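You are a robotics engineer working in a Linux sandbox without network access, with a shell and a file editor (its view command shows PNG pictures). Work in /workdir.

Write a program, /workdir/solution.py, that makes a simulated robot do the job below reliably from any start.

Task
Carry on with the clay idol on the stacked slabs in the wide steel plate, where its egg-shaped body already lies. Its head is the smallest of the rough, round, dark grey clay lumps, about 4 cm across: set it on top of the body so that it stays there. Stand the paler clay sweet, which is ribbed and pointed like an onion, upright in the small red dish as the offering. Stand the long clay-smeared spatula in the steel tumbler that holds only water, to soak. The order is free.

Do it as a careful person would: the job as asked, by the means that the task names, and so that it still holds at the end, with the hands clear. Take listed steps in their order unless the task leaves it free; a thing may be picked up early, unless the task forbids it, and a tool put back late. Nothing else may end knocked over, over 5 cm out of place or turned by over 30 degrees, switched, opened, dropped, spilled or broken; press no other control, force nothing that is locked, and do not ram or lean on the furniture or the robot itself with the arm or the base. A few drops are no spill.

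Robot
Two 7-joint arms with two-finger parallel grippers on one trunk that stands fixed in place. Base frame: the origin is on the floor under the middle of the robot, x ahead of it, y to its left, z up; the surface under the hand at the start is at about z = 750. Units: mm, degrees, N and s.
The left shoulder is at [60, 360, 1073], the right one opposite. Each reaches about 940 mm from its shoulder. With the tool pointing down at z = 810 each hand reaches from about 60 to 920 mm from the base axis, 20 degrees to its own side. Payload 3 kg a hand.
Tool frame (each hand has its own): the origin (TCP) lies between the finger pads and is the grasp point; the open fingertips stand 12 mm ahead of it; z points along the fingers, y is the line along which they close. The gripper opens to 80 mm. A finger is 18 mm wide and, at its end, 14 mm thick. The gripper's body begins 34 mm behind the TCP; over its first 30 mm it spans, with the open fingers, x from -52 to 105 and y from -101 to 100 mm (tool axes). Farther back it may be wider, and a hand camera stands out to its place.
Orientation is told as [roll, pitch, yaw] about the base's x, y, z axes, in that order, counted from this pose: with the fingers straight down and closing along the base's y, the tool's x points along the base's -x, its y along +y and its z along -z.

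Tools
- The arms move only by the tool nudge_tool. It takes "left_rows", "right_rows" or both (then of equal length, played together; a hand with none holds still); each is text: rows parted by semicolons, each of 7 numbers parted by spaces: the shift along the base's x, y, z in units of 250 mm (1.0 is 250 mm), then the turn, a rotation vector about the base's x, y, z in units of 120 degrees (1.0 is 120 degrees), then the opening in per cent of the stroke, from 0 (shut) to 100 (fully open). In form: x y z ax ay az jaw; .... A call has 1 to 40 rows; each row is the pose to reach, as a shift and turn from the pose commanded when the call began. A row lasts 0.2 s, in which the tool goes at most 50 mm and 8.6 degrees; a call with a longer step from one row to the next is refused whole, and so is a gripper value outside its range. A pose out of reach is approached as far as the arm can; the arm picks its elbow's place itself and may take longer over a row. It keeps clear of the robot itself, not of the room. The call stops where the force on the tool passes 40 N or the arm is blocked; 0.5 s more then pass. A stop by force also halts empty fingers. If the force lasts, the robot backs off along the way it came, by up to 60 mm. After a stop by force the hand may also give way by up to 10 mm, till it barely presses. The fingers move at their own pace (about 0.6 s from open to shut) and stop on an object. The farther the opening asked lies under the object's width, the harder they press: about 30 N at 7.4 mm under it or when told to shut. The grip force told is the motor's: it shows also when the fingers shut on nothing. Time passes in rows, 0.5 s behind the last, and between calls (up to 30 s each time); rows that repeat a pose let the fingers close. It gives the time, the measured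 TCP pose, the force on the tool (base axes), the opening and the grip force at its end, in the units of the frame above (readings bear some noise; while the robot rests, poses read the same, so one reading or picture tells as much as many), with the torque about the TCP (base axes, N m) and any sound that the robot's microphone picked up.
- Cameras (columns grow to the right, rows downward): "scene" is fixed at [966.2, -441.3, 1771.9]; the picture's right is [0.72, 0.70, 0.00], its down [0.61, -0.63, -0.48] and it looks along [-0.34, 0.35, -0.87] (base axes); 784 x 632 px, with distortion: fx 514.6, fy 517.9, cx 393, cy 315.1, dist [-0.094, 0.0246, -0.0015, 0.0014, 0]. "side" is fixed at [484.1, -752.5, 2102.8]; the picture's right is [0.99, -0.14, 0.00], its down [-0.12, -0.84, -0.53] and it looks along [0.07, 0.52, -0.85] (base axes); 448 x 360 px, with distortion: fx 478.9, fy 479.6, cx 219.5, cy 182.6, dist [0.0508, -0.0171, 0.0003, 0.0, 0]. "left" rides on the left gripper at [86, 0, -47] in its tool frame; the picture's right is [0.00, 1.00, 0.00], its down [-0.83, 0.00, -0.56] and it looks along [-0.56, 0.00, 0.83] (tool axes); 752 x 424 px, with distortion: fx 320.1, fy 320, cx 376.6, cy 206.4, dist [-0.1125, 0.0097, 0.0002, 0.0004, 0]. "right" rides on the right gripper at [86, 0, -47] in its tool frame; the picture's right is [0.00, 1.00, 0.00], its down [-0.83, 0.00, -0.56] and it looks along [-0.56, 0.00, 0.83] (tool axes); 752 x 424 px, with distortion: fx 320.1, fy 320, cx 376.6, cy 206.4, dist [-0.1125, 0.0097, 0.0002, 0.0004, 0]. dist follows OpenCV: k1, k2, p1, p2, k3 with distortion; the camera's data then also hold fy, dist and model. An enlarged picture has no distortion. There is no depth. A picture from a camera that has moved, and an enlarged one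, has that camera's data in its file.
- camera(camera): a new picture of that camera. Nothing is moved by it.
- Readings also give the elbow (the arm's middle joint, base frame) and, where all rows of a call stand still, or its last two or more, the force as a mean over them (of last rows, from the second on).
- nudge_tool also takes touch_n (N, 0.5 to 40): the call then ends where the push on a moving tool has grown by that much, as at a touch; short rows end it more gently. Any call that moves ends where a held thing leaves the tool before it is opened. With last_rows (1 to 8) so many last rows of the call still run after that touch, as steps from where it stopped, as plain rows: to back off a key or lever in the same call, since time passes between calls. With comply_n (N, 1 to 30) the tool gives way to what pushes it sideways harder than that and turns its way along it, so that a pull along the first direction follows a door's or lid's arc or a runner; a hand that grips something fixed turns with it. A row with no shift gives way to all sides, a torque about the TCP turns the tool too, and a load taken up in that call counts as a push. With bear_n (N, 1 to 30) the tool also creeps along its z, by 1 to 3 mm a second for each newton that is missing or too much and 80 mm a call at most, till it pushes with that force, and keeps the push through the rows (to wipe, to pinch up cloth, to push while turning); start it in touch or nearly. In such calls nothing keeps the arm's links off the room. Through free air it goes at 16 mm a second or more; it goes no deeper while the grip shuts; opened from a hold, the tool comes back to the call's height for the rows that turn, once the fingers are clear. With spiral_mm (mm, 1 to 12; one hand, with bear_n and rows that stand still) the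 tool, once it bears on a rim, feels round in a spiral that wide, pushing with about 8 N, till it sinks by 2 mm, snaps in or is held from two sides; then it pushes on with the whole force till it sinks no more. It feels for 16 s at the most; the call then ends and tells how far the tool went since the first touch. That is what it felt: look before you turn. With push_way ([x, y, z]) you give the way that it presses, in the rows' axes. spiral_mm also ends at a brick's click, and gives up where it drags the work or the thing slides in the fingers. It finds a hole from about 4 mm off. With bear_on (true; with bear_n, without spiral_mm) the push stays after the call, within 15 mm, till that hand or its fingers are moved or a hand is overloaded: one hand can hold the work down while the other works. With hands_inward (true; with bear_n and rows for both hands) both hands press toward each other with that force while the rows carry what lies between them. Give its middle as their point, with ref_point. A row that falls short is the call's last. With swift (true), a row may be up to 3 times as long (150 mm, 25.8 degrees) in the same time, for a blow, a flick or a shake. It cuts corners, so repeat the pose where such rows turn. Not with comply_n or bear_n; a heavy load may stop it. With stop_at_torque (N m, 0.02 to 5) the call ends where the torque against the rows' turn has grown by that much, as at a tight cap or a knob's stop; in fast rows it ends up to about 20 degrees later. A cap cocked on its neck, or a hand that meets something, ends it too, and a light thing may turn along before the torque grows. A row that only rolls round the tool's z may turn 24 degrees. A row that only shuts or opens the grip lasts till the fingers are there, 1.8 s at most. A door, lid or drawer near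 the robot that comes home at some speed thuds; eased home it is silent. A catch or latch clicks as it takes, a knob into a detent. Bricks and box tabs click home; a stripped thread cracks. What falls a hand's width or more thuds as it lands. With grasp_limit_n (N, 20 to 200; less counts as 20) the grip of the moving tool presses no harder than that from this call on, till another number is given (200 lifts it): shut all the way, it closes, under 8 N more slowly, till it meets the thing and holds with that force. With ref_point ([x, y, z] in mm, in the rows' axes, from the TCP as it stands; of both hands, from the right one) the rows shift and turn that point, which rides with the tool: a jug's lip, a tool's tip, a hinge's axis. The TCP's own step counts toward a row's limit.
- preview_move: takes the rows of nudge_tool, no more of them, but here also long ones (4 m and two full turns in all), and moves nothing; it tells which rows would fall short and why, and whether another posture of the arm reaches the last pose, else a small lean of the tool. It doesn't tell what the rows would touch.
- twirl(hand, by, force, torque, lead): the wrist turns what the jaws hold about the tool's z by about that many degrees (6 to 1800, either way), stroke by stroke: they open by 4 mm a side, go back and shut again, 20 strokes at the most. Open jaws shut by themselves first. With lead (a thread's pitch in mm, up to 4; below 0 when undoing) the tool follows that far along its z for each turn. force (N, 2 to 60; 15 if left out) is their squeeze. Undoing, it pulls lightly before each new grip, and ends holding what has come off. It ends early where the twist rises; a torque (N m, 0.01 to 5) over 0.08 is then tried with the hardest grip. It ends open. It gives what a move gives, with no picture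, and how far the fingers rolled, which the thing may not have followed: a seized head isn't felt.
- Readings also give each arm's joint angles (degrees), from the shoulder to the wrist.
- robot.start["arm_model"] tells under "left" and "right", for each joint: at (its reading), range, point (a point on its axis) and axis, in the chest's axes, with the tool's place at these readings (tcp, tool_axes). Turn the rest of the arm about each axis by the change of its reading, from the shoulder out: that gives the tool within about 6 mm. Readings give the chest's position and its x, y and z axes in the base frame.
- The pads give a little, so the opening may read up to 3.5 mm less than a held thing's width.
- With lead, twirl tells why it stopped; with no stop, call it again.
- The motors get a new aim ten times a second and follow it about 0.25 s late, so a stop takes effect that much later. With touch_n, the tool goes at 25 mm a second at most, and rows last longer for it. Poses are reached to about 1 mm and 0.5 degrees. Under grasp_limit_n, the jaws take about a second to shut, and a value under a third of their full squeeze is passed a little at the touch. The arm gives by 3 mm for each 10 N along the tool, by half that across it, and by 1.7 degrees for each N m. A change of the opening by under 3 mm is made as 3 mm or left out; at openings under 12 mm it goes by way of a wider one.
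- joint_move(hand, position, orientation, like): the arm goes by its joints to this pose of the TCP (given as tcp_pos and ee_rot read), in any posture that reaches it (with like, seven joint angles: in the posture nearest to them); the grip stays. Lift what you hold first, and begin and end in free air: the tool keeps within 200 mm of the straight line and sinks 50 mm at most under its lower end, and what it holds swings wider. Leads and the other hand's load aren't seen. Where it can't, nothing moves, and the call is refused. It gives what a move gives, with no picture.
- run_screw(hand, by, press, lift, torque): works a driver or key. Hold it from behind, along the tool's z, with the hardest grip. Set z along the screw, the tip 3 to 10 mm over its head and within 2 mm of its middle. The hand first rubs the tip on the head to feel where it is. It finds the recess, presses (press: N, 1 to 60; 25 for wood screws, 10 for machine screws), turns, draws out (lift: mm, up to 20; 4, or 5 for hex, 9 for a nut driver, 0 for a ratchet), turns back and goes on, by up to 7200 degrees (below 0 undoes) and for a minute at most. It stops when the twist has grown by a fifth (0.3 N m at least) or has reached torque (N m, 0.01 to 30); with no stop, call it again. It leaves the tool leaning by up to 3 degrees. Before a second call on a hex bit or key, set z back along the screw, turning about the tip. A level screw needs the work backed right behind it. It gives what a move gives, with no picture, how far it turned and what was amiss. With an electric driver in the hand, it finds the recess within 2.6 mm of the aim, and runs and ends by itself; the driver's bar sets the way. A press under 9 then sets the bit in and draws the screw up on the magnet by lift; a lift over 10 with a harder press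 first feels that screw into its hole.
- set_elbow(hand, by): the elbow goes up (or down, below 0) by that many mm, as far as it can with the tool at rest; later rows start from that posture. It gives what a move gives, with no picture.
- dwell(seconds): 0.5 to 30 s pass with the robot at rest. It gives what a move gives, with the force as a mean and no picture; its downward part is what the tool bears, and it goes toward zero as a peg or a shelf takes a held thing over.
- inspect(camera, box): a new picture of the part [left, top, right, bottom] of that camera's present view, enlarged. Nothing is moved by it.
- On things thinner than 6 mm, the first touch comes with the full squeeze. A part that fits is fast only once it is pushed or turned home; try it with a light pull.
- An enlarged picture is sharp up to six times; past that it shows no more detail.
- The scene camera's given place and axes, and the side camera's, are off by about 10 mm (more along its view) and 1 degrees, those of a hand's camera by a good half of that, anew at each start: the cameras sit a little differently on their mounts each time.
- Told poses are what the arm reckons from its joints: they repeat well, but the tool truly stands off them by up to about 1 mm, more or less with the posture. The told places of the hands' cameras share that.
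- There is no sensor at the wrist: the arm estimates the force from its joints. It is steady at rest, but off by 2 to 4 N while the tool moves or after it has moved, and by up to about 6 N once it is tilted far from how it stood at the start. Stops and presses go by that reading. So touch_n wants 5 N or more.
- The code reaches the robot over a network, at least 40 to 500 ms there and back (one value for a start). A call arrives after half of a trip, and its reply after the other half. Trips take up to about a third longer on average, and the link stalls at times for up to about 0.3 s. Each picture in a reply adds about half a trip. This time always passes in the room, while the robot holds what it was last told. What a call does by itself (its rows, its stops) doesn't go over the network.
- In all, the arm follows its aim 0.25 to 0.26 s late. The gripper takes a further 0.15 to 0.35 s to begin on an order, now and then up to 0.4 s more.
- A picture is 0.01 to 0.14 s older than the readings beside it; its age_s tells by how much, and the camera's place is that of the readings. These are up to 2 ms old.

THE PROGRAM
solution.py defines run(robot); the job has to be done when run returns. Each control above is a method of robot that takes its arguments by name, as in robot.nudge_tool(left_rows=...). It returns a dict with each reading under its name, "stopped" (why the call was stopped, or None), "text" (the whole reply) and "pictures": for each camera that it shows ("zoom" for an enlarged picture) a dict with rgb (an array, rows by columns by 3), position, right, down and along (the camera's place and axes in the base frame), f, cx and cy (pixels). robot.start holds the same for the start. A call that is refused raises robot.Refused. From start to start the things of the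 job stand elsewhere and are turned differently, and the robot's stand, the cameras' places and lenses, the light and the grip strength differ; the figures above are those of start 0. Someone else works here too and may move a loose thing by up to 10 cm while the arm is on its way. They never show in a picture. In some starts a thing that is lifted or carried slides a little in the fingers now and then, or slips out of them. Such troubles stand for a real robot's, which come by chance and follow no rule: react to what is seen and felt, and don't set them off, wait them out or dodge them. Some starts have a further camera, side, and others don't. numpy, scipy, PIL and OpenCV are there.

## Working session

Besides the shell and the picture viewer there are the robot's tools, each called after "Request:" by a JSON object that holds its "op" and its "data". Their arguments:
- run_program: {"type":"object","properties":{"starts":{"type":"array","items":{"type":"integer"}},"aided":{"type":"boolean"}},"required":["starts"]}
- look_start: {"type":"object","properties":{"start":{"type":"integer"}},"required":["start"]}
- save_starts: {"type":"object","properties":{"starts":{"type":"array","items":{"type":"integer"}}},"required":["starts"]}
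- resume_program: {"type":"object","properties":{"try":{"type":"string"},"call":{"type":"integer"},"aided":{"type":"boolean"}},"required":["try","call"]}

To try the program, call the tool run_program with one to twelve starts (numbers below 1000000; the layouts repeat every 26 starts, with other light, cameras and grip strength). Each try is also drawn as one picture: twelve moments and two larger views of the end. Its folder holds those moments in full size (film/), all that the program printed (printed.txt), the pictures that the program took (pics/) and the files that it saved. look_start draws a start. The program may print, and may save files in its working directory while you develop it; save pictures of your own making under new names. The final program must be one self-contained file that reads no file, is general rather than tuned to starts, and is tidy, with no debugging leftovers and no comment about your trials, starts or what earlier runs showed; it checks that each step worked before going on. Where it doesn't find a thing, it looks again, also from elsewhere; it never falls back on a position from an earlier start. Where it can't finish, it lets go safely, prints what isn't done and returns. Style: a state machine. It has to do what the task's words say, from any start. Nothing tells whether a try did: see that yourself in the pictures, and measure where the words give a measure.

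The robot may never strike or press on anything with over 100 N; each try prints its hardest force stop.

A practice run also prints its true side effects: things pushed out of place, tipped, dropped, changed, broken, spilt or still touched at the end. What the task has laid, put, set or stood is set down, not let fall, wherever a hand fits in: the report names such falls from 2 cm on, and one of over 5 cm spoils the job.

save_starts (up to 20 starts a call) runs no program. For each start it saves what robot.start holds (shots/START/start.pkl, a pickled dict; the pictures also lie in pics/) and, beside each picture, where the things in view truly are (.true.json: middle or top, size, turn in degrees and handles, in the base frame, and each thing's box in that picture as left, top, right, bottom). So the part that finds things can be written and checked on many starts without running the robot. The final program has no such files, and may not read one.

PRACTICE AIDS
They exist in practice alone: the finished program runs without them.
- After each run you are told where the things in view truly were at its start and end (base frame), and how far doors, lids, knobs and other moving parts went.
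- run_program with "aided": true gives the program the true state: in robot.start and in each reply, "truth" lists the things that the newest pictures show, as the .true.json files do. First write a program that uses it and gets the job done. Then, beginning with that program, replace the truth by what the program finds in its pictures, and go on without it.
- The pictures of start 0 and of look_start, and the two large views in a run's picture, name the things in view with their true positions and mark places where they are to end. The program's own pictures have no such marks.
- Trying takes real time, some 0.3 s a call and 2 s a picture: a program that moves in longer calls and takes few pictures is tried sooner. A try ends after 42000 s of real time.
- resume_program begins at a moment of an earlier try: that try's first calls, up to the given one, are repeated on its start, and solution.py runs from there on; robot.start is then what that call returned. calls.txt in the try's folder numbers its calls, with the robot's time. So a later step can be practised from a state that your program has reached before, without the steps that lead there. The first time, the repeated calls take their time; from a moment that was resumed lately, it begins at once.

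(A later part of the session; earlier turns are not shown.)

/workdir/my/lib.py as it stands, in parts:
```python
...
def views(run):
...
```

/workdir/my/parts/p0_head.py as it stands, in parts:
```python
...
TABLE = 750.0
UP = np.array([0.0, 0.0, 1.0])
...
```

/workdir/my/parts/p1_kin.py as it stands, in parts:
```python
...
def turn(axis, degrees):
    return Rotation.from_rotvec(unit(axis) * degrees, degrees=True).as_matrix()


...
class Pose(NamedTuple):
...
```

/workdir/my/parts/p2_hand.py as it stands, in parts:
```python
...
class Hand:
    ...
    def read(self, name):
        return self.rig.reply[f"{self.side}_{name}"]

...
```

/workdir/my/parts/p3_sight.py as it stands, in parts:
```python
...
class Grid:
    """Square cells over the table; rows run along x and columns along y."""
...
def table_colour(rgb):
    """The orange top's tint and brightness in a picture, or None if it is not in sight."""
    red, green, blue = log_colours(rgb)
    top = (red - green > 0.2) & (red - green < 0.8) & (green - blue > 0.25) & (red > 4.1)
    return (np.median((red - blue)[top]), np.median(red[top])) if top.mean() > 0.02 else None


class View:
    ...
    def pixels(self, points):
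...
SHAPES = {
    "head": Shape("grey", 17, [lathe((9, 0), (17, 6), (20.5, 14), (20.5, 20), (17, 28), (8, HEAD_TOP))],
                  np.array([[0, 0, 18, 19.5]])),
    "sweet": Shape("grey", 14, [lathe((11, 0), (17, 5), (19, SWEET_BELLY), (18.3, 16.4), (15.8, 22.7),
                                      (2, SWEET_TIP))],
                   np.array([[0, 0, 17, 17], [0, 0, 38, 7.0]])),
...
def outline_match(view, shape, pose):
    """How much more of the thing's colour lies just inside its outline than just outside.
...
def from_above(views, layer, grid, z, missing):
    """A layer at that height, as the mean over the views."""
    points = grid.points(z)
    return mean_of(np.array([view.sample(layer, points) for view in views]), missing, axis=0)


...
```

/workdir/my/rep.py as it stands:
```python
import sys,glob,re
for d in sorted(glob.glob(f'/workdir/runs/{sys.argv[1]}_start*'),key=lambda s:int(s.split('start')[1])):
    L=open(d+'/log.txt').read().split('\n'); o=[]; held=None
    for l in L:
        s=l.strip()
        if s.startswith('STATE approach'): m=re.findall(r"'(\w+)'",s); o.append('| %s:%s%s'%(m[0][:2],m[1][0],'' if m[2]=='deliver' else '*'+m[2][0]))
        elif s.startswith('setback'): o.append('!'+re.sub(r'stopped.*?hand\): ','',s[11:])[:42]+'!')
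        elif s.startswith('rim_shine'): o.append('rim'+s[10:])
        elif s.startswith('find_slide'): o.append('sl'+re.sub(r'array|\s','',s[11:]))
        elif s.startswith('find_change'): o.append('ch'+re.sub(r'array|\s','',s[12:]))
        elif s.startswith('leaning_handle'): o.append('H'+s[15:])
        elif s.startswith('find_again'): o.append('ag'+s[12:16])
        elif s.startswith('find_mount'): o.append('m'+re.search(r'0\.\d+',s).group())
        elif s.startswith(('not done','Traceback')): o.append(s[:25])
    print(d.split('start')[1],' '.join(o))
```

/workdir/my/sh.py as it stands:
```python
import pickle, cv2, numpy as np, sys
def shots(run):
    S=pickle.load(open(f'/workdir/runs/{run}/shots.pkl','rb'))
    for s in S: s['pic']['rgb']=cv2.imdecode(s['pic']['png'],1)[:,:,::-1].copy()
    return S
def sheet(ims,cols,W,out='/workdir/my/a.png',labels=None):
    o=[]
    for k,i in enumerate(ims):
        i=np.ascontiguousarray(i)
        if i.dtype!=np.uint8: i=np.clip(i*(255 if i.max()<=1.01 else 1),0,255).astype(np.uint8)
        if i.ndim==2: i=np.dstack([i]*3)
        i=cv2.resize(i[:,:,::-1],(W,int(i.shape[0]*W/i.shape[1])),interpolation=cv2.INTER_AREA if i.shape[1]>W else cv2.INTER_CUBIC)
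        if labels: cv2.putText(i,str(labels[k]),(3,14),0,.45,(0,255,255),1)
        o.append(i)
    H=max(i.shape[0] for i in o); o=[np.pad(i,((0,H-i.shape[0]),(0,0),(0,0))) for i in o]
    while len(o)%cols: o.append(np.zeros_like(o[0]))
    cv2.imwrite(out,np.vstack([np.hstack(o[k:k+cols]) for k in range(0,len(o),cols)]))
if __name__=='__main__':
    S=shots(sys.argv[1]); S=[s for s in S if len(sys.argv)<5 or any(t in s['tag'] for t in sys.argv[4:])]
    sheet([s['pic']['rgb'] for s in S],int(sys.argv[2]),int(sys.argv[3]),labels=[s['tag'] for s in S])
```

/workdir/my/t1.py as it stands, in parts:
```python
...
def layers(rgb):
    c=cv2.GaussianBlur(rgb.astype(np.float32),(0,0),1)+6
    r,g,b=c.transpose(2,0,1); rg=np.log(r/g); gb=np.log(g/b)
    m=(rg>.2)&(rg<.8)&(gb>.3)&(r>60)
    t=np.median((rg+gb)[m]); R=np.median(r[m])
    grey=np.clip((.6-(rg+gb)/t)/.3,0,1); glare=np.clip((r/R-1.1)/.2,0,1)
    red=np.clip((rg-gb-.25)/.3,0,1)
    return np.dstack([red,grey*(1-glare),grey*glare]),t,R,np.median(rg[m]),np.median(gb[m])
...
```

Request:
{"op": "run_program", "data": {"starts": [116,117,118,119,120,121,122,123,124,125,126,127]}}

```text
start 116: the program ran to its end; ended at 413 s after 226 calls; force stops 0; side effects: none; picture: runs/021_start116/film.png
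truly, at the start (base frame, mm): small stock lump middle [445.0, -70.0, 766.0]; clay ball middle [730.0, 6.0, 797.0]; dry clay modak middle [284.0, -116.0, 772.0], turned 19.0 degrees; red diya top [466.0, -318.0, 756.0], turned 56.0 degrees; clay spatula middle [469.0, 200.0, 765.0], turned -110.0 degrees; rinsing tumbler middle [382.0, 21.0, 799.0], turned 2.0 degrees; newspaper sheet middle [675.0, -345.0, 750.0], its own corners [[532.0, -192.0, 750.0], [548.0, -512.0, 751.0], [818.0, -498.0, 750.0], [801.0, -178.0, 751.0]], 100% lying open; red lamp dish middle [466.0, -318.0, 762.0], turned 56.0 degrees; string lights lead middle [428.0, 535.0, 1170.0]; string lights plug middle [350.0, 535.0, 1110.0], turned 0.0 degrees; small steel bowl middle [668.0, 298.0, 768.0], turned -90.0 degrees; yellow flower bunch middle [809.0, 421.0, 1105.0], turned -90.0 degrees; tall vase middle [809.0, 438.0, 963.0], turned -90.0 degrees; small clay slab middle [730.0, 6.0, 774.0]; wide steel plate middle [721.0, 25.0, 759.0], turned -90.0 degrees; large clay slab middle [732.0, 24.0, 761.0]
truly, at the end (base frame, mm): small stock lump middle [729.0, 9.0, 832.0]; clay ball middle [730.0, 6.0, 796.0]; dry clay modak middle [468.0, -322.0, 778.0], turned 1.0 degrees; red diya top [466.0, -318.0, 756.0], turned 56.0 degrees; clay spatula middle [409.0, 22.0, 845.0], turned -177.0 degrees; rinsing tumbler middle [382.0, 21.0, 799.0], turned 2.0 degrees; string lights lead middle [428.0, 535.0, 1170.0]; string lights plug middle [350.0, 535.0, 1110.0], turned 0.0 degrees; socket switch middle [350.0, 533.0, 1022.0], turned to 8.0 degrees (shut -8.0, open 8.0); yellow flower bunch middle [809.0, 421.0, 1105.0], turned -90.0 degrees
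truly, parts that move: left table drawer slides from 0 (shut) to 320 (open) mm: 0 at the start, 0 to 0 on the way, 0 at the end; wheel head turns from 0 (shut) to 360 (open) degrees: 0 at the start, 0 to 0 on the way, 0 at the end; socket switch turns from -8 (shut) to 8 (open) degrees: 8 at the start, 8 to 8 on the way, 8 at the end
setback in approach: the sweet is not where it was
setback in approach: the way to the head is not free

start 117: the program ran to its end; ended at 454 s after 247 calls; force stops 0; side effects: none; picture: runs/021_start117/film.png
truly, at the start (base frame, mm): small stock lump middle [445.0, -70.0, 766.0]; clay ball middle [730.0, 6.0, 797.0]; dry clay modak middle [367.0, 284.0, 772.0], turned 110.0 degrees; red diya top [421.0, -417.0, 756.0], turned -3.0 degrees; clay spatula middle [473.0, 278.0, 765.0], turned 104.0 degrees; rinsing tumbler middle [416.0, -176.0, 799.0], turned -112.0 degrees; yellow flower bunch middle [809.0, 421.0, 1105.0], turned -90.0 degrees; string lights lead middle [428.0, 535.0, 1170.0]; tall vase middle [809.0, 438.0, 963.0], turned -90.0 degrees; small steel bowl middle [668.0, 298.0, 768.0], turned -90.0 degrees; string lights plug middle [350.0, 535.0, 1110.0], turned 0.0 degrees; socket switch middle [350.0, 533.0, 1022.0], turned to 8.0 degrees (shut -8.0, open 8.0); newspaper sheet middle [675.0, -345.0, 750.0], its own corners [[532.0, -192.0, 750.0], [548.0, -512.0, 751.0], [818.0, -498.0, 750.0], [801.0, -178.0, 751.0]], 100% lying open; clay scrap middle [868.0, 259.0, 757.0]
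truly, at the end (base frame, mm): small stock lump middle [729.0, 9.0, 832.0]; clay ball middle [730.0, 6.0, 796.0]; dry clay modak middle [422.0, -419.0, 778.0], turned 33.0 degrees; red diya top [421.0, -417.0, 756.0], turned -3.0 degrees; clay spatula middle [390.0, -177.0, 846.0], turned 2.0 degrees; rinsing tumbler middle [416.0, -176.0, 799.0], turned -112.0 degrees; string lights lead middle [428.0, 535.0, 1170.0]; string lights plug middle [350.0, 535.0, 1110.0], turned 0.0 degrees; socket switch middle [350.0, 533.0, 1022.0], turned to 8.0 degrees (shut -8.0, open 8.0); yellow flower bunch middle [809.0, 421.0, 1105.0], turned -90.0 degrees
truly, parts that move: socket switch turns from -8 (shut) to 8 (open) degrees: 8 at the start, 8 to 8 on the way, 8 at the end; wheel head turns from 0 (shut) to 360 (open) degrees: 0 at the start, 0 to 0 on the way, 0 at the end
setback in grasp: stopped in row 3 (right hand): the held thing left the tool; the commanded pose is now the m
setback in grasp: stopped in row 5 (right hand): the held thing left the tool; the commanded pose is now the m

start 118: the program ran to its end; ended at 302 s after 209 calls; force stops 0; side effects: none; picture: runs/021_start118/film.png
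truly, at the start (base frame, mm): small stock lump middle [445.0, -70.0, 766.0]; clay ball middle [730.0, 6.0, 797.0]; dry clay modak middle [344.0, 196.0, 772.0], turned -102.0 degrees; red diya top [481.0, -379.0, 756.0], turned 28.0 degrees; clay spatula middle [490.0, 309.0, 765.0], turned -179.0 degrees; rinsing tumbler middle [452.0, -232.0, 799.0], turned 169.0 degrees; yellow flower bunch middle [809.0, 421.0, 1105.0], turned -90.0 degrees; tall vase middle [809.0, 438.0, 963.0], turned -90.0 degrees; small steel bowl middle [668.0, 298.0, 768.0], turned -90.0 degrees; string lights lead middle [428.0, 535.0, 1170.0]; string lights plug middle [350.0, 535.0, 1110.0], turned 0.0 degrees; socket switch middle [350.0, 533.0, 1022.0], turned to 8.0 degrees (shut -8.0, open 8.0); clay scrap middle [868.0, 259.0, 757.0]; large clay slab middle [732.0, 24.0, 761.0]; small clay slab middle [730.0, 6.0, 774.0]; wide steel plate middle [721.0, 25.0, 759.0], turned -90.0 degrees
truly, at the end (base frame, mm): small stock lump middle [730.0, 8.0, 832.0]; clay ball middle [730.0, 6.0, 796.0]; dry clay modak middle [479.0, -378.0, 778.0], turned 166.0 degrees; red diya top [480.0, -380.0, 756.0], turned 28.0 degrees; clay spatula middle [430.0, -247.0, 846.0], turned 27.0 degrees; rinsing tumbler middle [452.0, -232.0, 799.0], turned 169.0 degrees; string lights lead middle [428.0, 535.0, 1170.0]; string lights plug middle [350.0, 535.0, 1110.0], turned 0.0 degrees; socket switch middle [350.0, 533.0, 1022.0], turned to 8.0 degrees (shut -8.0, open 8.0); yellow flower bunch middle [809.0, 421.0, 1105.0], turned -90.0 degrees
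truly, parts that move: socket switch turns from -8 (shut) to 8 (open) degrees: 8 at the start, 8 to 8 on the way, 8 at the end; left table drawer slides from 0 (shut) to 320 (open) mm: 0 at the start, 0 to 0 on the way, 0 at the end; wheel head turns from 0 (shut) to 360 (open) degrees: 0 at the start, 0 to 0 on the way, 0 at the end
setback in approach: the sweet is not where it was

start 119: the program ran to its end; ended at 417 s after 263 calls; force stops 0; side effects: none; picture: runs/021_start119/film.png
truly, at the start (base frame, mm): small stock lump middle [445.0, 30.0, 766.0]; clay ball middle [730.0, 106.0, 797.0]; dry clay modak middle [310.0, 251.0, 772.0], turned -111.0 degrees; red diya top [418.0, -254.0, 756.0], turned 86.0 degrees; clay spatula middle [401.0, 514.0, 765.0], turned -101.0 degrees; rinsing tumbler middle [292.0, -234.0, 799.0], turned 12.0 degrees; string lights lead middle [428.0, 635.0, 1170.0]; string lights plug middle [350.0, 635.0, 1110.0], turned 0.0 degrees; socket switch middle [350.0, 633.0, 1022.0], turned to 8.0 degrees (shut -8.0, open 8.0); small steel bowl middle [668.0, 398.0, 768.0], turned -90.0 degrees; newspaper sheet middle [675.0, -245.0, 750.0], its own corners [[532.0, -92.0, 750.0], [548.0, -412.0, 751.0], [818.0, -398.0, 750.0], [801.0, -78.0, 751.0]], 100% lying open; yellow flower bunch middle [809.0, 521.0, 1105.0], turned -90.0 degrees; red lamp dish middle [418.0, -254.0, 762.0], turned 86.0 degrees; small clay slab middle [730.0, 106.0, 774.0]; tall vase middle [809.0, 538.0, 963.0], turned -90.0 degrees; large clay slab middle [732.0, 124.0, 761.0]
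truly, at the end (base frame, mm): small stock lump middle [733.0, 105.0, 833.0]; clay ball middle [730.0, 106.0, 796.0]; dry clay modak middle [420.0, -255.0, 778.0], turned -65.0 degrees; red diya top [418.0, -254.0, 756.0], turned 86.0 degrees; clay spatula middle [394.0, -29.0, 765.0], turned -131.0 degrees; rinsing tumbler middle [292.0, -234.0, 799.0], turned 12.0 degrees; string lights lead middle [428.0, 635.0, 1170.0]; string lights plug middle [350.0, 635.0, 1110.0], turned 0.0 degrees; socket switch middle [350.0, 633.0, 1022.0], turned to 8.0 degrees (shut -8.0, open 8.0); yellow flower bunch middle [809.0, 521.0, 1105.0], turned -90.0 degrees
truly, parts that move: socket switch turns from -8 (shut) to 8 (open) degrees: 8 at the start, 8 to 8 on the way, 8 at the end; wheel head turns from 0 (shut) to 360 (open) degrees: 0 at the start, 0 to 0 on the way, 0 at the end; press lid turns from 0 (shut) to 105 (open) degrees: -0 at the start, -0 to -0 on the way, -0 at the end
not done: the spatula does not stand in the tumbler

start 120: the program ran to its end; ended at 320 s after 212 calls; force stops 0; side effects: none; picture: runs/021_start120/film.png
truly, at the start (base frame, mm): small stock lump middle [395.0, -20.0, 766.0]; clay ball middle [680.0, 56.0, 797.0]; dry clay modak middle [367.0, 206.0, 772.0], turned 121.0 degrees; red diya top [393.0, -407.0, 756.0], turned 48.0 degrees; clay spatula middle [300.0, 483.0, 765.0], turned -49.0 degrees; rinsing tumbler middle [273.0, -13.0, 799.0], turned 88.0 degrees; yellow flower bunch middle [759.0, 471.0, 1105.0], turned -90.0 degrees; tall vase middle [759.0, 488.0, 963.0], turned -90.0 degrees; small steel bowl middle [618.0, 348.0, 768.0], turned -90.0 degrees; string lights lead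 middle [378.0, 585.0, 1170.0]; string lights plug middle [300.0, 585.0, 1110.0], turned 0.0 degrees; socket switch middle [300.0, 583.0, 1022.0], turned to 8.0 degrees (shut -8.0, open 8.0); clay scrap middle [818.0, 309.0, 757.0]; large clay slab middle [682.0, 74.0, 761.0]; newspaper sheet middle [625.0, -295.0, 750.0], its own corners [[482.0, -142.0, 750.0], [498.0, -462.0, 751.0], [768.0, -448.0, 750.0], [751.0, -128.0, 751.0]], 100% lying open; small clay slab middle [680.0, 56.0, 774.0]
truly, at the end (base frame, mm): small stock lump middle [681.0, 54.0, 832.0]; clay ball middle [680.0, 56.0, 796.0]; dry clay modak middle [391.0, -406.0, 778.0], turned 46.0 degrees; red diya top [393.0, -407.0, 756.0], turned 48.0 degrees; clay spatula middle [247.0, -7.0, 845.0], turned -15.0 degrees; rinsing tumbler middle [273.0, -13.0, 799.0], turned 88.0 degrees; string lights lead middle [378.0, 585.0, 1170.0]; string lights plug middle [300.0, 585.0, 1110.0], turned 0.0 degrees; yellow flower bunch middle [759.0, 471.0, 1105.0], turned -90.0 degrees; socket switch middle [300.0, 583.0, 1022.0], turned to 8.0 degrees (shut -8.0, open 8.0)
truly, parts that move: socket switch turns from -8 (shut) to 8 (open) degrees: 8 at the start, 8 to 8 on the way, 8 at the end; wheel head turns from 0 (shut) to 360 (open) degrees: 0 at the start, 0 to 0 on the way, 0 at the end; press lid turns from 0 (shut) to 105 (open) degrees: -0 at the start, -0 to -0 on the way, -0 at the end

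start 121: the program ran to its end; ended at 285 s after 176 calls; force stops 0; side effects: none; picture: runs/021_start121/film.png
truly, at the start (base frame, mm): small stock lump middle [445.0, 30.0, 766.0]; clay ball middle [730.0, 106.0, 797.0]; dry clay modak middle [429.0, 112.0, 772.0], turned 75.0 degrees; red diya top [312.0, -290.0, 756.0], turned -74.0 degrees; clay spatula middle [491.0, 415.0, 765.0], turned -102.0 degrees; rinsing tumbler middle [342.0, 72.0, 799.0], turned 28.0 degrees; string lights lead middle [428.0, 635.0, 1170.0]; string lights plug middle [350.0, 635.0, 1110.0], turned 0.0 degrees; yellow flower bunch middle [809.0, 521.0, 1105.0], turned -90.0 degrees; socket switch middle [350.0, 633.0, 1022.0], turned to 8.0 degrees (shut -8.0, open 8.0); newspaper sheet middle [675.0, -245.0, 750.0], its own corners [[532.0, -92.0, 750.0], [549.0, -412.0, 751.0], [818.0, -398.0, 750.0], [801.0, -78.0, 751.0]], 100% lying open; tall vase middle [809.0, 538.0, 963.0], turned -90.0 degrees; small steel bowl middle [668.0, 398.0, 768.0], turned -90.0 degrees; red lamp dish middle [312.0, -290.0, 762.0], turned -74.0 degrees; small clay slab middle [730.0, 106.0, 774.0]
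truly, at the end (base frame, mm): small stock lump middle [730.0, 104.0, 832.0]; clay ball middle [730.0, 106.0, 796.0]; dry clay modak middle [309.0, -293.0, 778.0], turned 23.0 degrees; red diya top [312.0, -290.0, 756.0], turned -75.0 degrees; clay spatula middle [324.0, 92.0, 846.0], turned -44.0 degrees; rinsing tumbler middle [342.0, 72.0, 799.0], turned 28.0 degrees; string lights lead middle [428.0, 635.0, 1170.0]; string lights plug middle [350.0, 635.0, 1110.0], turned 0.0 degrees; socket switch middle [350.0, 633.0, 1022.0], turned to 8.0 degrees (shut -8.0, open 8.0); yellow flower bunch middle [809.0, 521.0, 1105.0], turned -90.0 degrees
truly, parts that move: socket switch turns from -8 (shut) to 8 (open) degrees: 8 at the start, 8 to 8 on the way, 8 at the end; wheel head turns from 0 (shut) to 360 (open) degrees: 0 at the start, 0 to 0 on the way, 0 at the end; right table drawer slides from 0 (shut) to 320 (open) mm: 0 at the start, 0 to 0 on the way, 0 at the end

start 122: the program ran to its end; ended at 303 s after 188 calls; force stops 0; side effects: none; picture: runs/021_start122/film.png
truly, at the start (base frame, mm): small stock lump middle [445.0, -70.0, 766.0]; clay ball middle [730.0, 6.0, 797.0]; dry clay modak middle [325.0, 224.0, 772.0], turned 23.0 degrees; red diya top [449.0, -487.0, 756.0], turned -20.0 degrees; clay spatula middle [454.0, 339.0, 765.0], turned 49.0 degrees; rinsing tumbler middle [431.0, -2.0, 799.0], turned 21.0 degrees; string lights lead middle [428.0, 535.0, 1170.0]; string lights plug middle [350.0, 535.0, 1110.0], turned 0.0 degrees; socket switch middle [350.0, 533.0, 1022.0], turned to 8.0 degrees (shut -8.0, open 8.0); yellow flower bunch middle [809.0, 421.0, 1105.0], turned -90.0 degrees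; small steel bowl middle [668.0, 298.0, 768.0], turned -90.0 degrees
truly, at the end (base frame, mm): small stock lump middle [730.0, 10.0, 832.0]; clay ball middle [730.0, 6.0, 796.0]; dry clay modak middle [446.0, -488.0, 778.0], turned -66.0 degrees; red diya top [449.0, -487.0, 756.0], turned -20.0 degrees; clay spatula middle [414.0, 18.0, 846.0], turned -43.0 degrees; rinsing tumbler middle [431.0, -2.0, 799.0], turned 21.0 degrees; string lights lead middle [428.0, 535.0, 1170.0]; string lights plug middle [350.0, 535.0, 1110.0], turned 0.0 degrees; socket switch middle [350.0, 533.0, 1022.0], turned to 8.0 degrees (shut -8.0, open 8.0); yellow flower bunch middle [809.0, 421.0, 1105.0], turned -90.0 degrees
truly, parts that move: socket switch turns from -8 (shut) to 8 (open) degrees: 8 at the start, 8 to 8 on the way, 8 at the end; wheel head turns from 0 (shut) to 360 (open) degrees: 0 at the start, 0 to 0 on the way, 0 at the end; press lid turns from 0 (shut) to 105 (open) degrees: -0 at the start, -0 to -0 on the way, -0 at the end

start 123: the program ran to its end; ended at 260 s after 184 calls; force stops 0; side effects: none; picture: runs/021_start123/film.png
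truly, at the start (base frame, mm): small stock lump middle [445.0, -70.0, 766.0]; clay ball middle [730.0, 6.0, 797.0]; dry clay modak middle [464.0, 78.0, 772.0], turned -85.0 degrees; red diya top [407.0, -480.0, 756.0], turned 35.0 degrees; clay spatula middle [471.0, 301.0, 765.0], turned -76.0 degrees; rinsing tumbler middle [354.0, -26.0, 799.0], turned 147.0 degrees; yellow flower bunch middle [809.0, 421.0, 1105.0], turned -90.0 degrees; tall vase middle [809.0, 438.0, 963.0], turned -90.0 degrees; small steel bowl middle [668.0, 298.0, 768.0], turned -90.0 degrees; small clay slab middle [730.0, 6.0, 774.0]; large clay slab middle [732.0, 24.0, 761.0]; wide steel plate middle [721.0, 25.0, 759.0], turned -90.0 degrees; clay scrap middle [868.0, 259.0, 757.0]; string lights lead middle [428.0, 535.0, 1170.0]; string lights plug middle [350.0, 535.0, 1110.0], turned 0.0 degrees
truly, at the end (base frame, mm): small stock lump middle [729.0, 10.0, 832.0]; clay ball middle [730.0, 6.0, 796.0]; dry clay modak middle [407.0, -480.0, 778.0], turned -144.0 degrees; red diya top [407.0, -480.0, 756.0], turned 35.0 degrees; clay spatula middle [329.0, -34.0, 846.0], turned 13.0 degrees; rinsing tumbler middle [354.0, -26.0, 799.0], turned 147.0 degrees; string lights lead middle [428.0, 535.0, 1170.0]; string lights plug middle [350.0, 535.0, 1110.0], turned 0.0 degrees; socket switch middle [350.0, 533.0, 1022.0], turned to 8.0 degrees (shut -8.0, open 8.0); yellow flower bunch middle [809.0, 421.0, 1105.0], turned -90.0 degrees
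truly, parts that move: socket switch turns from -8 (shut) to 8 (open) degrees: 8 at the start, 8 to 8 on the way, 8 at the end; wheel head turns from 0 (shut) to 360 (open) degrees: 0 at the start, 0 to 0 on the way, 0 at the end

start 124: the program ran to its end; ended at 268 s after 185 calls; force stops 0; side effects: none; picture: runs/021_start124/film.png
truly, at the start (base frame, mm): small stock lump middle [445.0, -70.0, 766.0]; clay ball middle [730.0, 6.0, 797.0]; dry clay modak middle [497.0, 246.0, 772.0], turned -52.0 degrees; red diya top [397.0, -313.0, 756.0], turned 28.0 degrees; clay spatula middle [337.0, 236.0, 765.0], turned 169.0 degrees; rinsing tumbler middle [460.0, 3.0, 799.0], turned -112.0 degrees; string lights lead middle [428.0, 535.0, 1170.0]; socket switch middle [350.0, 533.0, 1022.0], turned to 8.0 degrees (shut -8.0, open 8.0); yellow flower bunch middle [809.0, 421.0, 1105.0], turned -90.0 degrees; red lamp dish middle [397.0, -313.0, 762.0], turned 28.0 degrees; small steel bowl middle [668.0, 298.0, 768.0], turned -90.0 degrees
truly, at the end (base frame, mm): small stock lump middle [728.0, 10.0, 832.0]; clay ball middle [730.0, 6.0, 796.0]; dry clay modak middle [395.0, -314.0, 778.0], turned -100.0 degrees; red diya top [397.0, -313.0, 756.0], turned 28.0 degrees; clay spatula middle [433.0, 4.0, 846.0], turned 4.0 degrees; rinsing tumbler middle [460.0, 3.0, 799.0], turned -112.0 degrees; string lights lead middle [428.0, 535.0, 1170.0]; string lights plug middle [350.0, 535.0, 1110.0], turned 0.0 degrees; socket switch middle [350.0, 533.0, 1022.0], turned to 8.0 degrees (shut -8.0, open 8.0); yellow flower bunch middle [809.0, 421.0, 1105.0], turned -90.0 degrees
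truly, parts that move: socket switch turns from -8 (shut) to 8 (open) degrees: 8 at the start, 8 to 8 on the way, 8 at the end; wheel head turns from 0 (shut) to 360 (open) degrees: 0 at the start, 0 to 0 on the way, 0 at the end

start 125: the program ran to its end; ended at 442 s after 291 calls; force stops 0; side effects: none; picture: runs/021_start125/film.png
truly, at the start (base frame, mm): small stock lump middle [445.0, -70.0, 766.0]; clay ball middle [730.0, 6.0, 797.0]; dry clay modak middle [307.0, 186.0, 772.0], turned 166.0 degrees; red diya top [391.0, -183.0, 756.0], turned -78.0 degrees; clay spatula middle [354.0, 365.0, 765.0], turned -155.0 degrees; rinsing tumbler middle [379.0, -68.0, 799.0], turned -69.0 degrees; string lights lead middle [428.0, 535.0, 1170.0]; string lights plug middle [350.0, 535.0, 1110.0], turned 0.0 degrees; yellow flower bunch middle [809.0, 421.0, 1105.0], turned -90.0 degrees; socket switch middle [350.0, 533.0, 1022.0], turned to 8.0 degrees (shut -8.0, open 8.0); red lamp dish middle [391.0, -183.0, 762.0], turned -78.0 degrees; newspaper sheet middle [675.0, -345.0, 750.0], its own corners [[532.0, -192.0, 750.0], [548.0, -512.0, 751.0], [818.0, -498.0, 750.0], [801.0, -178.0, 751.0]], 100% lying open; tall vase middle [809.0, 438.0, 963.0], turned -90.0 degrees; small steel bowl middle [668.0, 298.0, 768.0], turned -90.0 degrees; small clay slab middle [730.0, 6.0, 774.0]
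truly, at the end (base frame, mm): small stock lump middle [733.0, 8.0, 832.0]; clay ball middle [730.0, 6.0, 796.0]; dry clay modak middle [392.0, -184.0, 778.0], turned -119.0 degrees; red diya top [391.0, -183.0, 756.0], turned -78.0 degrees; clay spatula middle [355.0, -80.0, 846.0], turned 19.0 degrees; rinsing tumbler middle [379.0, -68.0, 799.0], turned -69.0 degrees; string lights lead middle [428.0, 535.0, 1170.0]; string lights plug middle [350.0, 535.0, 1110.0], turned 0.0 degrees; socket switch middle [350.0, 533.0, 1022.0], turned to 8.0 degrees (shut -8.0, open 8.0); yellow flower bunch middle [809.0, 421.0, 1105.0], turned -90.0 degrees
truly, parts that move: socket switch turns from -8 (shut) to 8 (open) degrees: 8 at the start, 8 to 8 on the way, 8 at the end; wheel head turns from 0 (shut) to 360 (open) degrees: 0 at the start, 0 to 0 on the way, 0 at the end; left table drawer slides from 0 (shut) to 320 (open) mm: 0 at the start, 0 to 0 on the way, 0 at the end
setback in grasp: stopped in row 3 (left hand): the held thing left the tool; the commanded pose is now the me
setback in approach: the way to the spatula is not free
setback in grasp: stopped in row 3 (right hand): the held thing left the tool; the commanded pose is now the m

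start 126: the program ran to its end; ended at 261 s after 175 calls; force stops 0; side effects: none; picture: runs/021_start126/film.png
truly, at the start (base frame, mm): small stock lump middle [395.0, -20.0, 766.0]; clay ball middle [680.0, 56.0, 797.0]; dry clay modak middle [289.0, 108.0, 772.0], turned 75.0 degrees; red diya top [357.0, -429.0, 756.0], turned -171.0 degrees; clay spatula middle [276.0, 250.0, 765.0], turned 107.0 degrees; rinsing tumbler middle [342.0, -149.0, 799.0], turned -89.0 degrees; red lamp dish middle [357.0, -429.0, 762.0], turned -171.0 degrees; newspaper sheet middle [625.0, -295.0, 750.0], its own corners [[482.0, -142.0, 750.0], [498.0, -462.0, 751.0], [768.0, -448.0, 750.0], [751.0, -128.0, 751.0]], 100% lying open; yellow flower bunch middle [759.0, 471.0, 1105.0], turned -90.0 degrees; string lights lead middle [378.0, 585.0, 1170.0]; small steel bowl middle [618.0, 348.0, 768.0], turned -90.0 degrees; small clay slab middle [680.0, 56.0, 774.0]; large clay slab middle [682.0, 74.0, 761.0]; wide steel plate middle [671.0, 75.0, 759.0], turned -90.0 degrees; wheel head middle [630.0, -575.0, 815.0], turned to 0.0 degrees (shut 0.0, open 360.0); string lights plug middle [300.0, 585.0, 1110.0], turned 0.0 degrees
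truly, at the end (base frame, mm): small stock lump middle [681.0, 56.0, 833.0]; clay ball middle [680.0, 56.0, 796.0]; dry clay modak middle [356.0, -429.0, 778.0], turned -45.0 degrees; red diya top [357.0, -429.0, 756.0], turned -171.0 degrees; clay spatula middle [316.0, -150.0, 846.0], turned 1.0 degrees; rinsing tumbler middle [342.0, -149.0, 799.0], turned -89.0 degrees; string lights lead middle [378.0, 585.0, 1170.0]; string lights plug middle [300.0, 585.0, 1110.0], turned 0.0 degrees; yellow flower bunch middle [759.0, 471.0, 1105.0], turned -90.0 degrees; socket switch middle [300.0, 583.0, 1022.0], turned to 8.0 degrees (shut -8.0, open 8.0)
truly, parts that move: wheel head turns from 0 (shut) to 360 (open) degrees: 0 at the start, 0 to 0 on the way, 0 at the end; left table drawer slides from 0 (shut) to 320 (open) mm: 0 at the start, 0 to 0 on the way, 0 at the end; socket switch turns from -8 (shut) to 8 (open) degrees: 8 at the start, 8 to 8 on the way, 8 at the end; right table drawer slides from 0 (shut) to 320 (open) mm: 0 at the start, 0 to 0 on the way, 0 at the end

start 127: the program ran to its end; ended at 311 s after 220 calls; force stops 0; side effects: none; picture: runs/021_start127/film.png
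truly, at the start (base frame, mm): small stock lump middle [445.0, -20.0, 766.0]; clay ball middle [730.0, 56.0, 797.0]; dry clay modak middle [315.0, 72.0, 772.0], turned -104.0 degrees; red diya top [290.0, -162.0, 756.0], turned 89.0 degrees; clay spatula middle [435.0, 288.0, 765.0], turned -27.0 degrees; rinsing tumbler middle [354.0, -358.0, 799.0], turned 129.0 degrees; yellow flower bunch middle [809.0, 471.0, 1105.0], turned -90.0 degrees; newspaper sheet middle [675.0, -295.0, 750.0], its own corners [[532.0, -142.0, 750.0], [548.0, -462.0, 751.0], [818.0, -448.0, 750.0], [801.0, -128.0, 751.0]], 100% lying open; red lamp dish middle [290.0, -162.0, 762.0], turned 89.0 degrees; small clay slab middle [730.0, 56.0, 774.0]; large clay slab middle [732.0, 74.0, 761.0]; wide steel plate middle [721.0, 75.0, 759.0], turned -90.0 degrees; small steel bowl middle [668.0, 348.0, 768.0], turned -90.0 degrees; tall vase middle [809.0, 488.0, 963.0], turned -90.0 degrees
truly, at the end (base frame, mm): small stock lump middle [729.0, 59.0, 833.0]; clay ball middle [730.0, 56.0, 796.0]; dry clay modak middle [287.0, -163.0, 778.0], turned -148.0 degrees; red diya top [290.0, -162.0, 756.0], turned 89.0 degrees; clay spatula middle [327.0, -357.0, 846.0], turned 1.0 degrees; rinsing tumbler middle [354.0, -358.0, 799.0], turned 130.0 degrees; string lights lead middle [428.0, 585.0, 1170.0]; string lights plug middle [350.0, 585.0, 1110.0], turned 0.0 degrees; socket switch middle [350.0, 583.0, 1022.0], turned to 8.0 degrees (shut -8.0, open 8.0); yellow flower bunch middle [809.0, 471.0, 1105.0], turned -90.0 degrees
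truly, parts that move: socket switch turns from -8 (shut) to 8 (open) degrees: 8 at the start, 8 to 8 on the way, 8 at the end; wheel head turns from 0 (shut) to 360 (open) degrees: 0 at the start, 0 to 0 on the way, 0 at the end; left table drawer slides from 0 (shut) to 320 (open) mm: 0 at the start, 0 to 0 on the way, 0 at the end; press lid turns from 0 (shut) to 105 (open) degrees: -0 at the start, -0 to -0 on the way, -0 at the end
setback in verify: the head is not on the idol's body
```

```bash
cd /workdir; python my/rep.py 021; grep -n "STATE\|NOTE\|scan (\['spat\|scan (\['tumb" runs/021_start119/log.txt | sed -n '/spatula.*left/,$p' | cut -c1-170 | head -70
```

```text
116 m0.44 m0.43 | sw:r !approach: the sweet is not where it was! | sw:r | he:r !approach: the way to the head is not free! | he:r ag0.71 | sp:l sl(0.85,([-0.9,0.,1.2])) rim0.36 H1.0
117 m0.46 m0.41 | sw:r !grasp: the held thing left the tool; the c! | sw:r | he:r ag0.65 | sp:r !grasp: the held thing left the tool; the c! | sp:r sl(0.83,([-0.2,0.,0.2])) rim0.36 H1.0
118 m0.46 m0.4 | sw:r !approach: the sweet is not where it was! | sw:r | he:r ag0.71 | sp:l sl(0.9,([0.3,-0.,0.])) rim0.38 H1.0
119 m0.45 m0.41 | sw:r | he:l ag0.77 | sp:l*r H0.0 H0.0 H0.0 not done: the spatula doe
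120 m0.47 m0.41 | sw:r | he:l ag0.75 | sp:l*r | sp:l sl(0.85,([-0.5,0.,0.7])) rim0.38 H1.0
121 m0.42 m0.42 | sw:r | he:l ag0.74 | sp:l sl(0.85,([-0.8,0.,1.2])) rim0.33 H1.0
122 m0.45 m0.4 | sw:r | he:r ag0.84 | sp:l sl(0.84,([-1.3,0.,1.4])) rim0.4 H1.0
123 m0.45 m0.41 | sw:r | he:r ag0.68 | sp:l sl(0.89,([-0.2,0.,0.2])) rim0.38 H1.0
124 m0.45 m0.42 | sw:r | he:r ag0.81 | sp:l sl(0.85,([3.2,0.,-5.8])) rim0.4 H0.95
125 m0.45 m0.39 | sw:l | he:r ag0.84 | sp:l !grasp: the held thing left the tool; the c! | sp:l !approach: the way to the spatula is not fr! | sp:l*r | sp:r !grasp: the held thing left the tool; the c! | sp:r sl(0.75,([-4.,-0.,-4.1])) rim0.4 H1.0
126 m0.47 m0.34 | sw:r | he:l ag0.75 | sp:l sl(0.8,([4.1,-0.,-9.2])) rim0.41 H1.0
127 m0.43 m0.39 | sw:r | he:l ag0.79 !verify: the head is not on the idol's body! | sp:r sl(0.83,([-0.9,0.,1.1])) rim0.38 H1.0
196:STATE approach ('spatula', 'left', 'relay') cpu 32
202:    scan (['tumbler'], [])
204:   NOTE spatula [422. 617. 750.] err 
207:    scan (['tumbler'], [])
209:   NOTE spatula [421. 618. 750.] err 
211:STATE grasp ('spatula', 'left', 'relay') cpu 33
217:STATE lay_down ('spatula', 'left', 'relay') cpu 33
224:   NOTE spatula [464.  50. 750.] err 
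227:STATE survey  cpu 34
240:    scan (['tumbler'], [(0.36, 291, -230), (0.33, 556, -709), (0.26, 446, -880)])
241:    scan (['tumbler'], [(0.36, 291, -230), (0.33, 556, -709), (0.26, 446, -880)])
245:    scan (['tumbler'], [(0.57, 293, -234)])
246:   NOTE tumbler [ 293. -234.  750.] err 
247:    scan (['spatula'], [(0.35, 686, 650), (0.35, 721, 651), (0.34, 511, 649), (0.32, 474, 650), (0.32, 460, 54), (0.26, 318, -101)])
248:    scan (['spatula'], [(0.35, 686, 650), (0.35, 721, 651), (0.34, 511, 649), (0.32, 474, 650), (0.32, 460, 54), (0.26, 318, -101)])
260:    scan (['spatula'], [(0.33, 700, 650), (0.33, 460, 56), (0.33, 591, 650), (0.32, 493, 649), (0.28, 798, 651), (0.25, 318, -103)])
261:    scan (['spatula'], [(0.33, 700, 650), (0.33, 460, 56), (0.33, 591, 650), (0.32, 493, 649), (0.28, 798, 651), (0.25, 318, -103)])
262:STATE seek  cpu 47
274:STATE choose  cpu 51
275:STATE survey  cpu 51
286:    scan (['tumbler'], [(0.37, 291, -230), (0.34, 554, -708), (0.26, 445, -881)])
287:    scan (['tumbler'], [(0.37, 291, -230), (0.34, 554, -708), (0.26, 445, -881)])
291:    scan (['tumbler'], [(0.57, 293, -234)])
292:   NOTE tumbler [ 293. -234.  750.] err 
293:    scan (['spatula'], [(0.35, 691, 651), (0.35, 520, 649), (0.34, 459, 55), (0.34, 731, 651), (0.32, 479, 650), (0.27, 318, -100)])
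294:    scan (['spatula'], [(0.35, 691, 651), (0.35, 520, 649), (0.34, 459, 55), (0.34, 731, 651), (0.32, 479, 650), (0.27, 318, -100)])
306:    scan (['spatula'], [(0.35, 459, 57), (0.34, 579, 650), (0.33, 690, 650), (0.33, 718, 651), (0.31, 480, 649), (0.26, 318, -102)])
307:    scan (['spatula'], [(0.35, 459, 57), (0.34, 579, 650), (0.33, 690, 650), (0.33, 718, 651), (0.31, 480, 649), (0.26, 318, -102)])
308:STATE seek  cpu 65
320:STATE choose  cpu 68
321:STATE survey  cpu 68
332:    scan (['tumbler'], [(0.36, 290, -230), (0.34, 555, -710), (0.26, 446, -882)])
333:    scan (['tumbler'], [(0.36, 290, -230), (0.34, 555, -710), (0.26, 446, -882)])
337:    scan (['tumbler'], [(0.57, 293, -234)])
338:   NOTE tumbler [ 293. -234.  750.] err 
339:    scan (['spatula'], [(0.34, 687, 650), (0.34, 729, 651), (0.34, 520, 650), (0.32, 460, 54), (0.31, 479, 650), (0.26, 319, -99)])
340:    scan (['spatula'], [(0.34, 687, 650), (0.34, 729, 651), (0.34, 520, 650), (0.32, 460, 54), (0.31, 479, 650), (0.26, 319, -99)])
352:    scan (['spatula'], [(0.33, 704, 651), (0.33, 460, 56), (0.33, 544, 648), (0.33, 735, 651), (0.31, 500, 650), (0.25, 318, -102)])
353:    scan (['spatula'], [(0.33, 704, 651), (0.33, 460, 56), (0.33, 544, 648), (0.33, 735, 651), (0.31, 500, 650), (0.25, 318, -102)])
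354:STATE seek  cpu 83
366:STATE choose  cpu 86
367:STATE review  cpu 86
373:   NOTE sweet [ 418. -254.  756.] err 
374:STATE finish  cpu 87
```

```bash
cd /workdir; cat > /tmp/v.py <<'EOF'
exec(open('/workdir/my/lib.py').read())
V=views('021_start119')
S=[v for v in V if 'survey' in v.tag.split('<')[0]]
A=S[5:10]
g=Grid((230,-500),(800,670),2.5)
ims=[A[0].rgb,A[1].rgb,A[4].rgb]
top=from_above(A,'grey',g,TABLE+11,0.35); pale=from_above(A,'pale',g,TABLE+11,0.35)
ims+=[top[::-1,::-1],pale[::-1,::-1],A[1].layers['grey'].astype(np.float32)]
sheet(ims,2,640)
print([ (v.side,np.round(v.table if hasattr(v,'table') else 0,2)) for v in A], [np.round(table_colour(v.rgb),2) for v in A])
EOF
python /tmp/v.py
```

```text
[('left', np.int64(0)), ('left', np.int64(0)), ('right', np.int64(0)), ('right', np.int64(0)), ('right', np.int64(0))] [array([0.84, 5.31], dtype=float32), array([0.93, 5.06], dtype=float32), array([0.81, 5.32], dtype=float32), array([0.88, 5.13], dtype=float32), array([0.87, 5.22], dtype=float32)]
```

View /workdir/my/a.png

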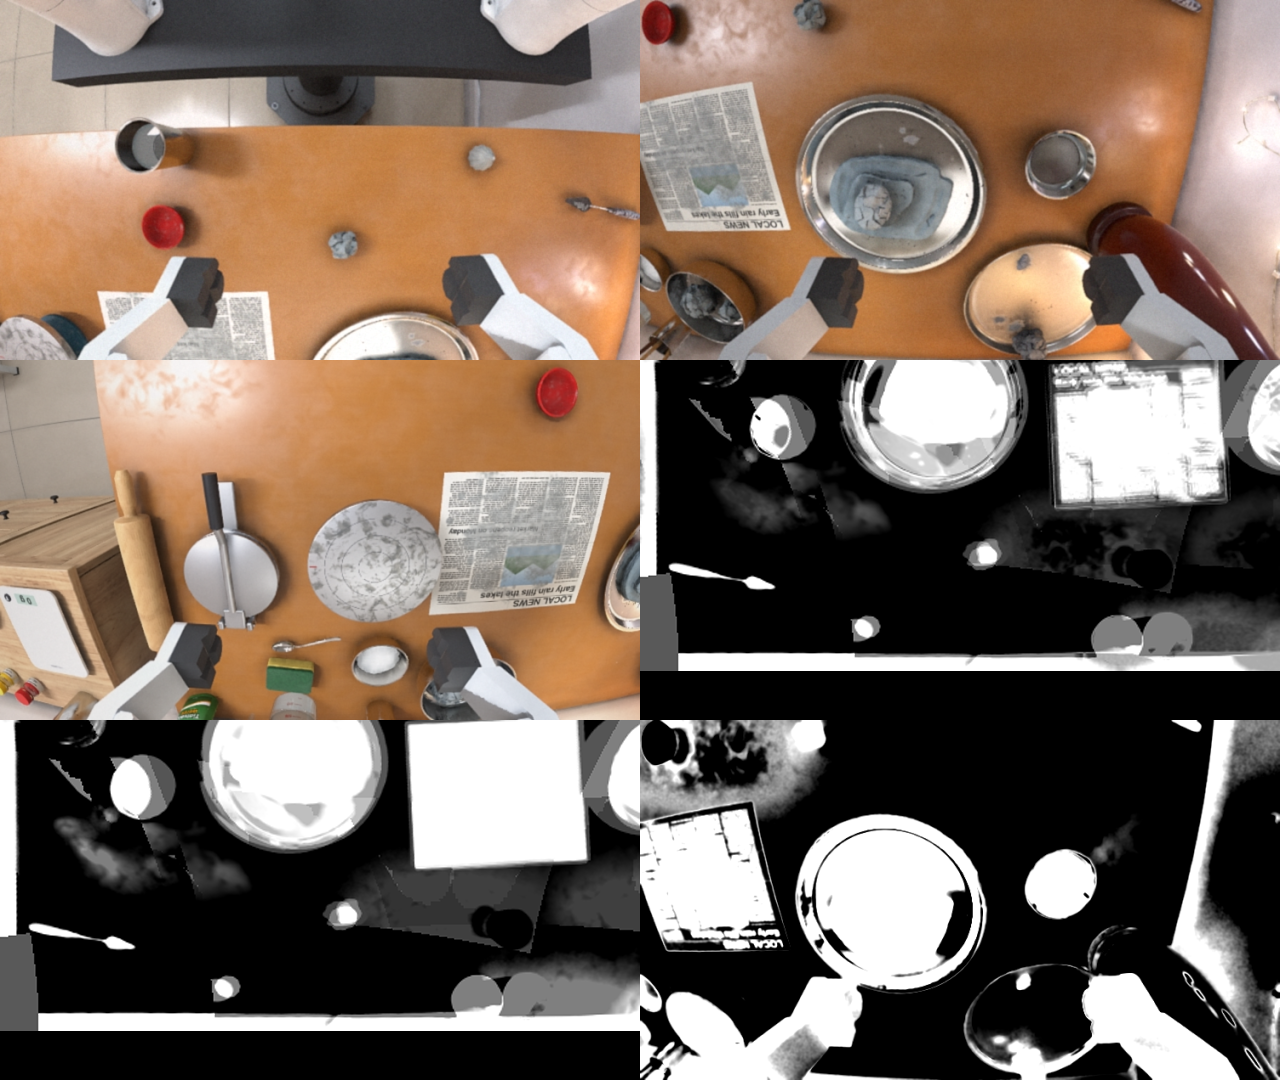

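```bash
cd /workdir; cat > /tmp/v.py <<'EOF'
exec(open('/workdir/my/lib.py').read())
V=views('021_start119')
S=[v for v in V if 'survey' in v.tag.split('<')[0]]
print(len(S),[round(v.t) for v in S])
A=S[10:15] if len(S)>=40 else S[5:10]
P=Pose(np.array([460,54,750.]),turn(UP,-131))
print([round(float(outline_match(v,SHAPES['spatula'],P)),2) for v in S[-20:]])
g=Grid((230,-300),(560,250),1.25)
top=from_above(A,'grey',g,TABLE+11,0.35)
def crop(v,im):
    c=v.pixels(np.array([394,-29,760.])).astype(int); x=int(np.clip(c[0]-140,0,752-280)); y=int(np.clip(c[1]-90,0,424-180)); return im[y:y+180,x:x+280]
ims=[crop(A[k],A[k].rgb) for k in (0,1,4)]+[crop(A[k],A[k].layers['grey'].astype(np.float32)) for k in (0,1,4)]
sheet(ims,3,420)
EOF
python /tmp/v.py
```

```text
40 [13, 14, 16, 18, 21, 44, 46, 47, 50, 52, 237, 239, 242, 244, 246, 262, 265, 267, 269, 271, 294, 297, 299, 301, 304, 321, 324, 326, 329, 332, 356, 358, 360, 361, 364, 379, 382, 384, 386, 389]
[0.61, 0.09, 0.18, 0.18, nan, 0.15, nan, 0.55, nan, nan, 0.69, 0.09, 0.13, 0.19, nan, 0.08, nan, 0.53, nan, nan]
```

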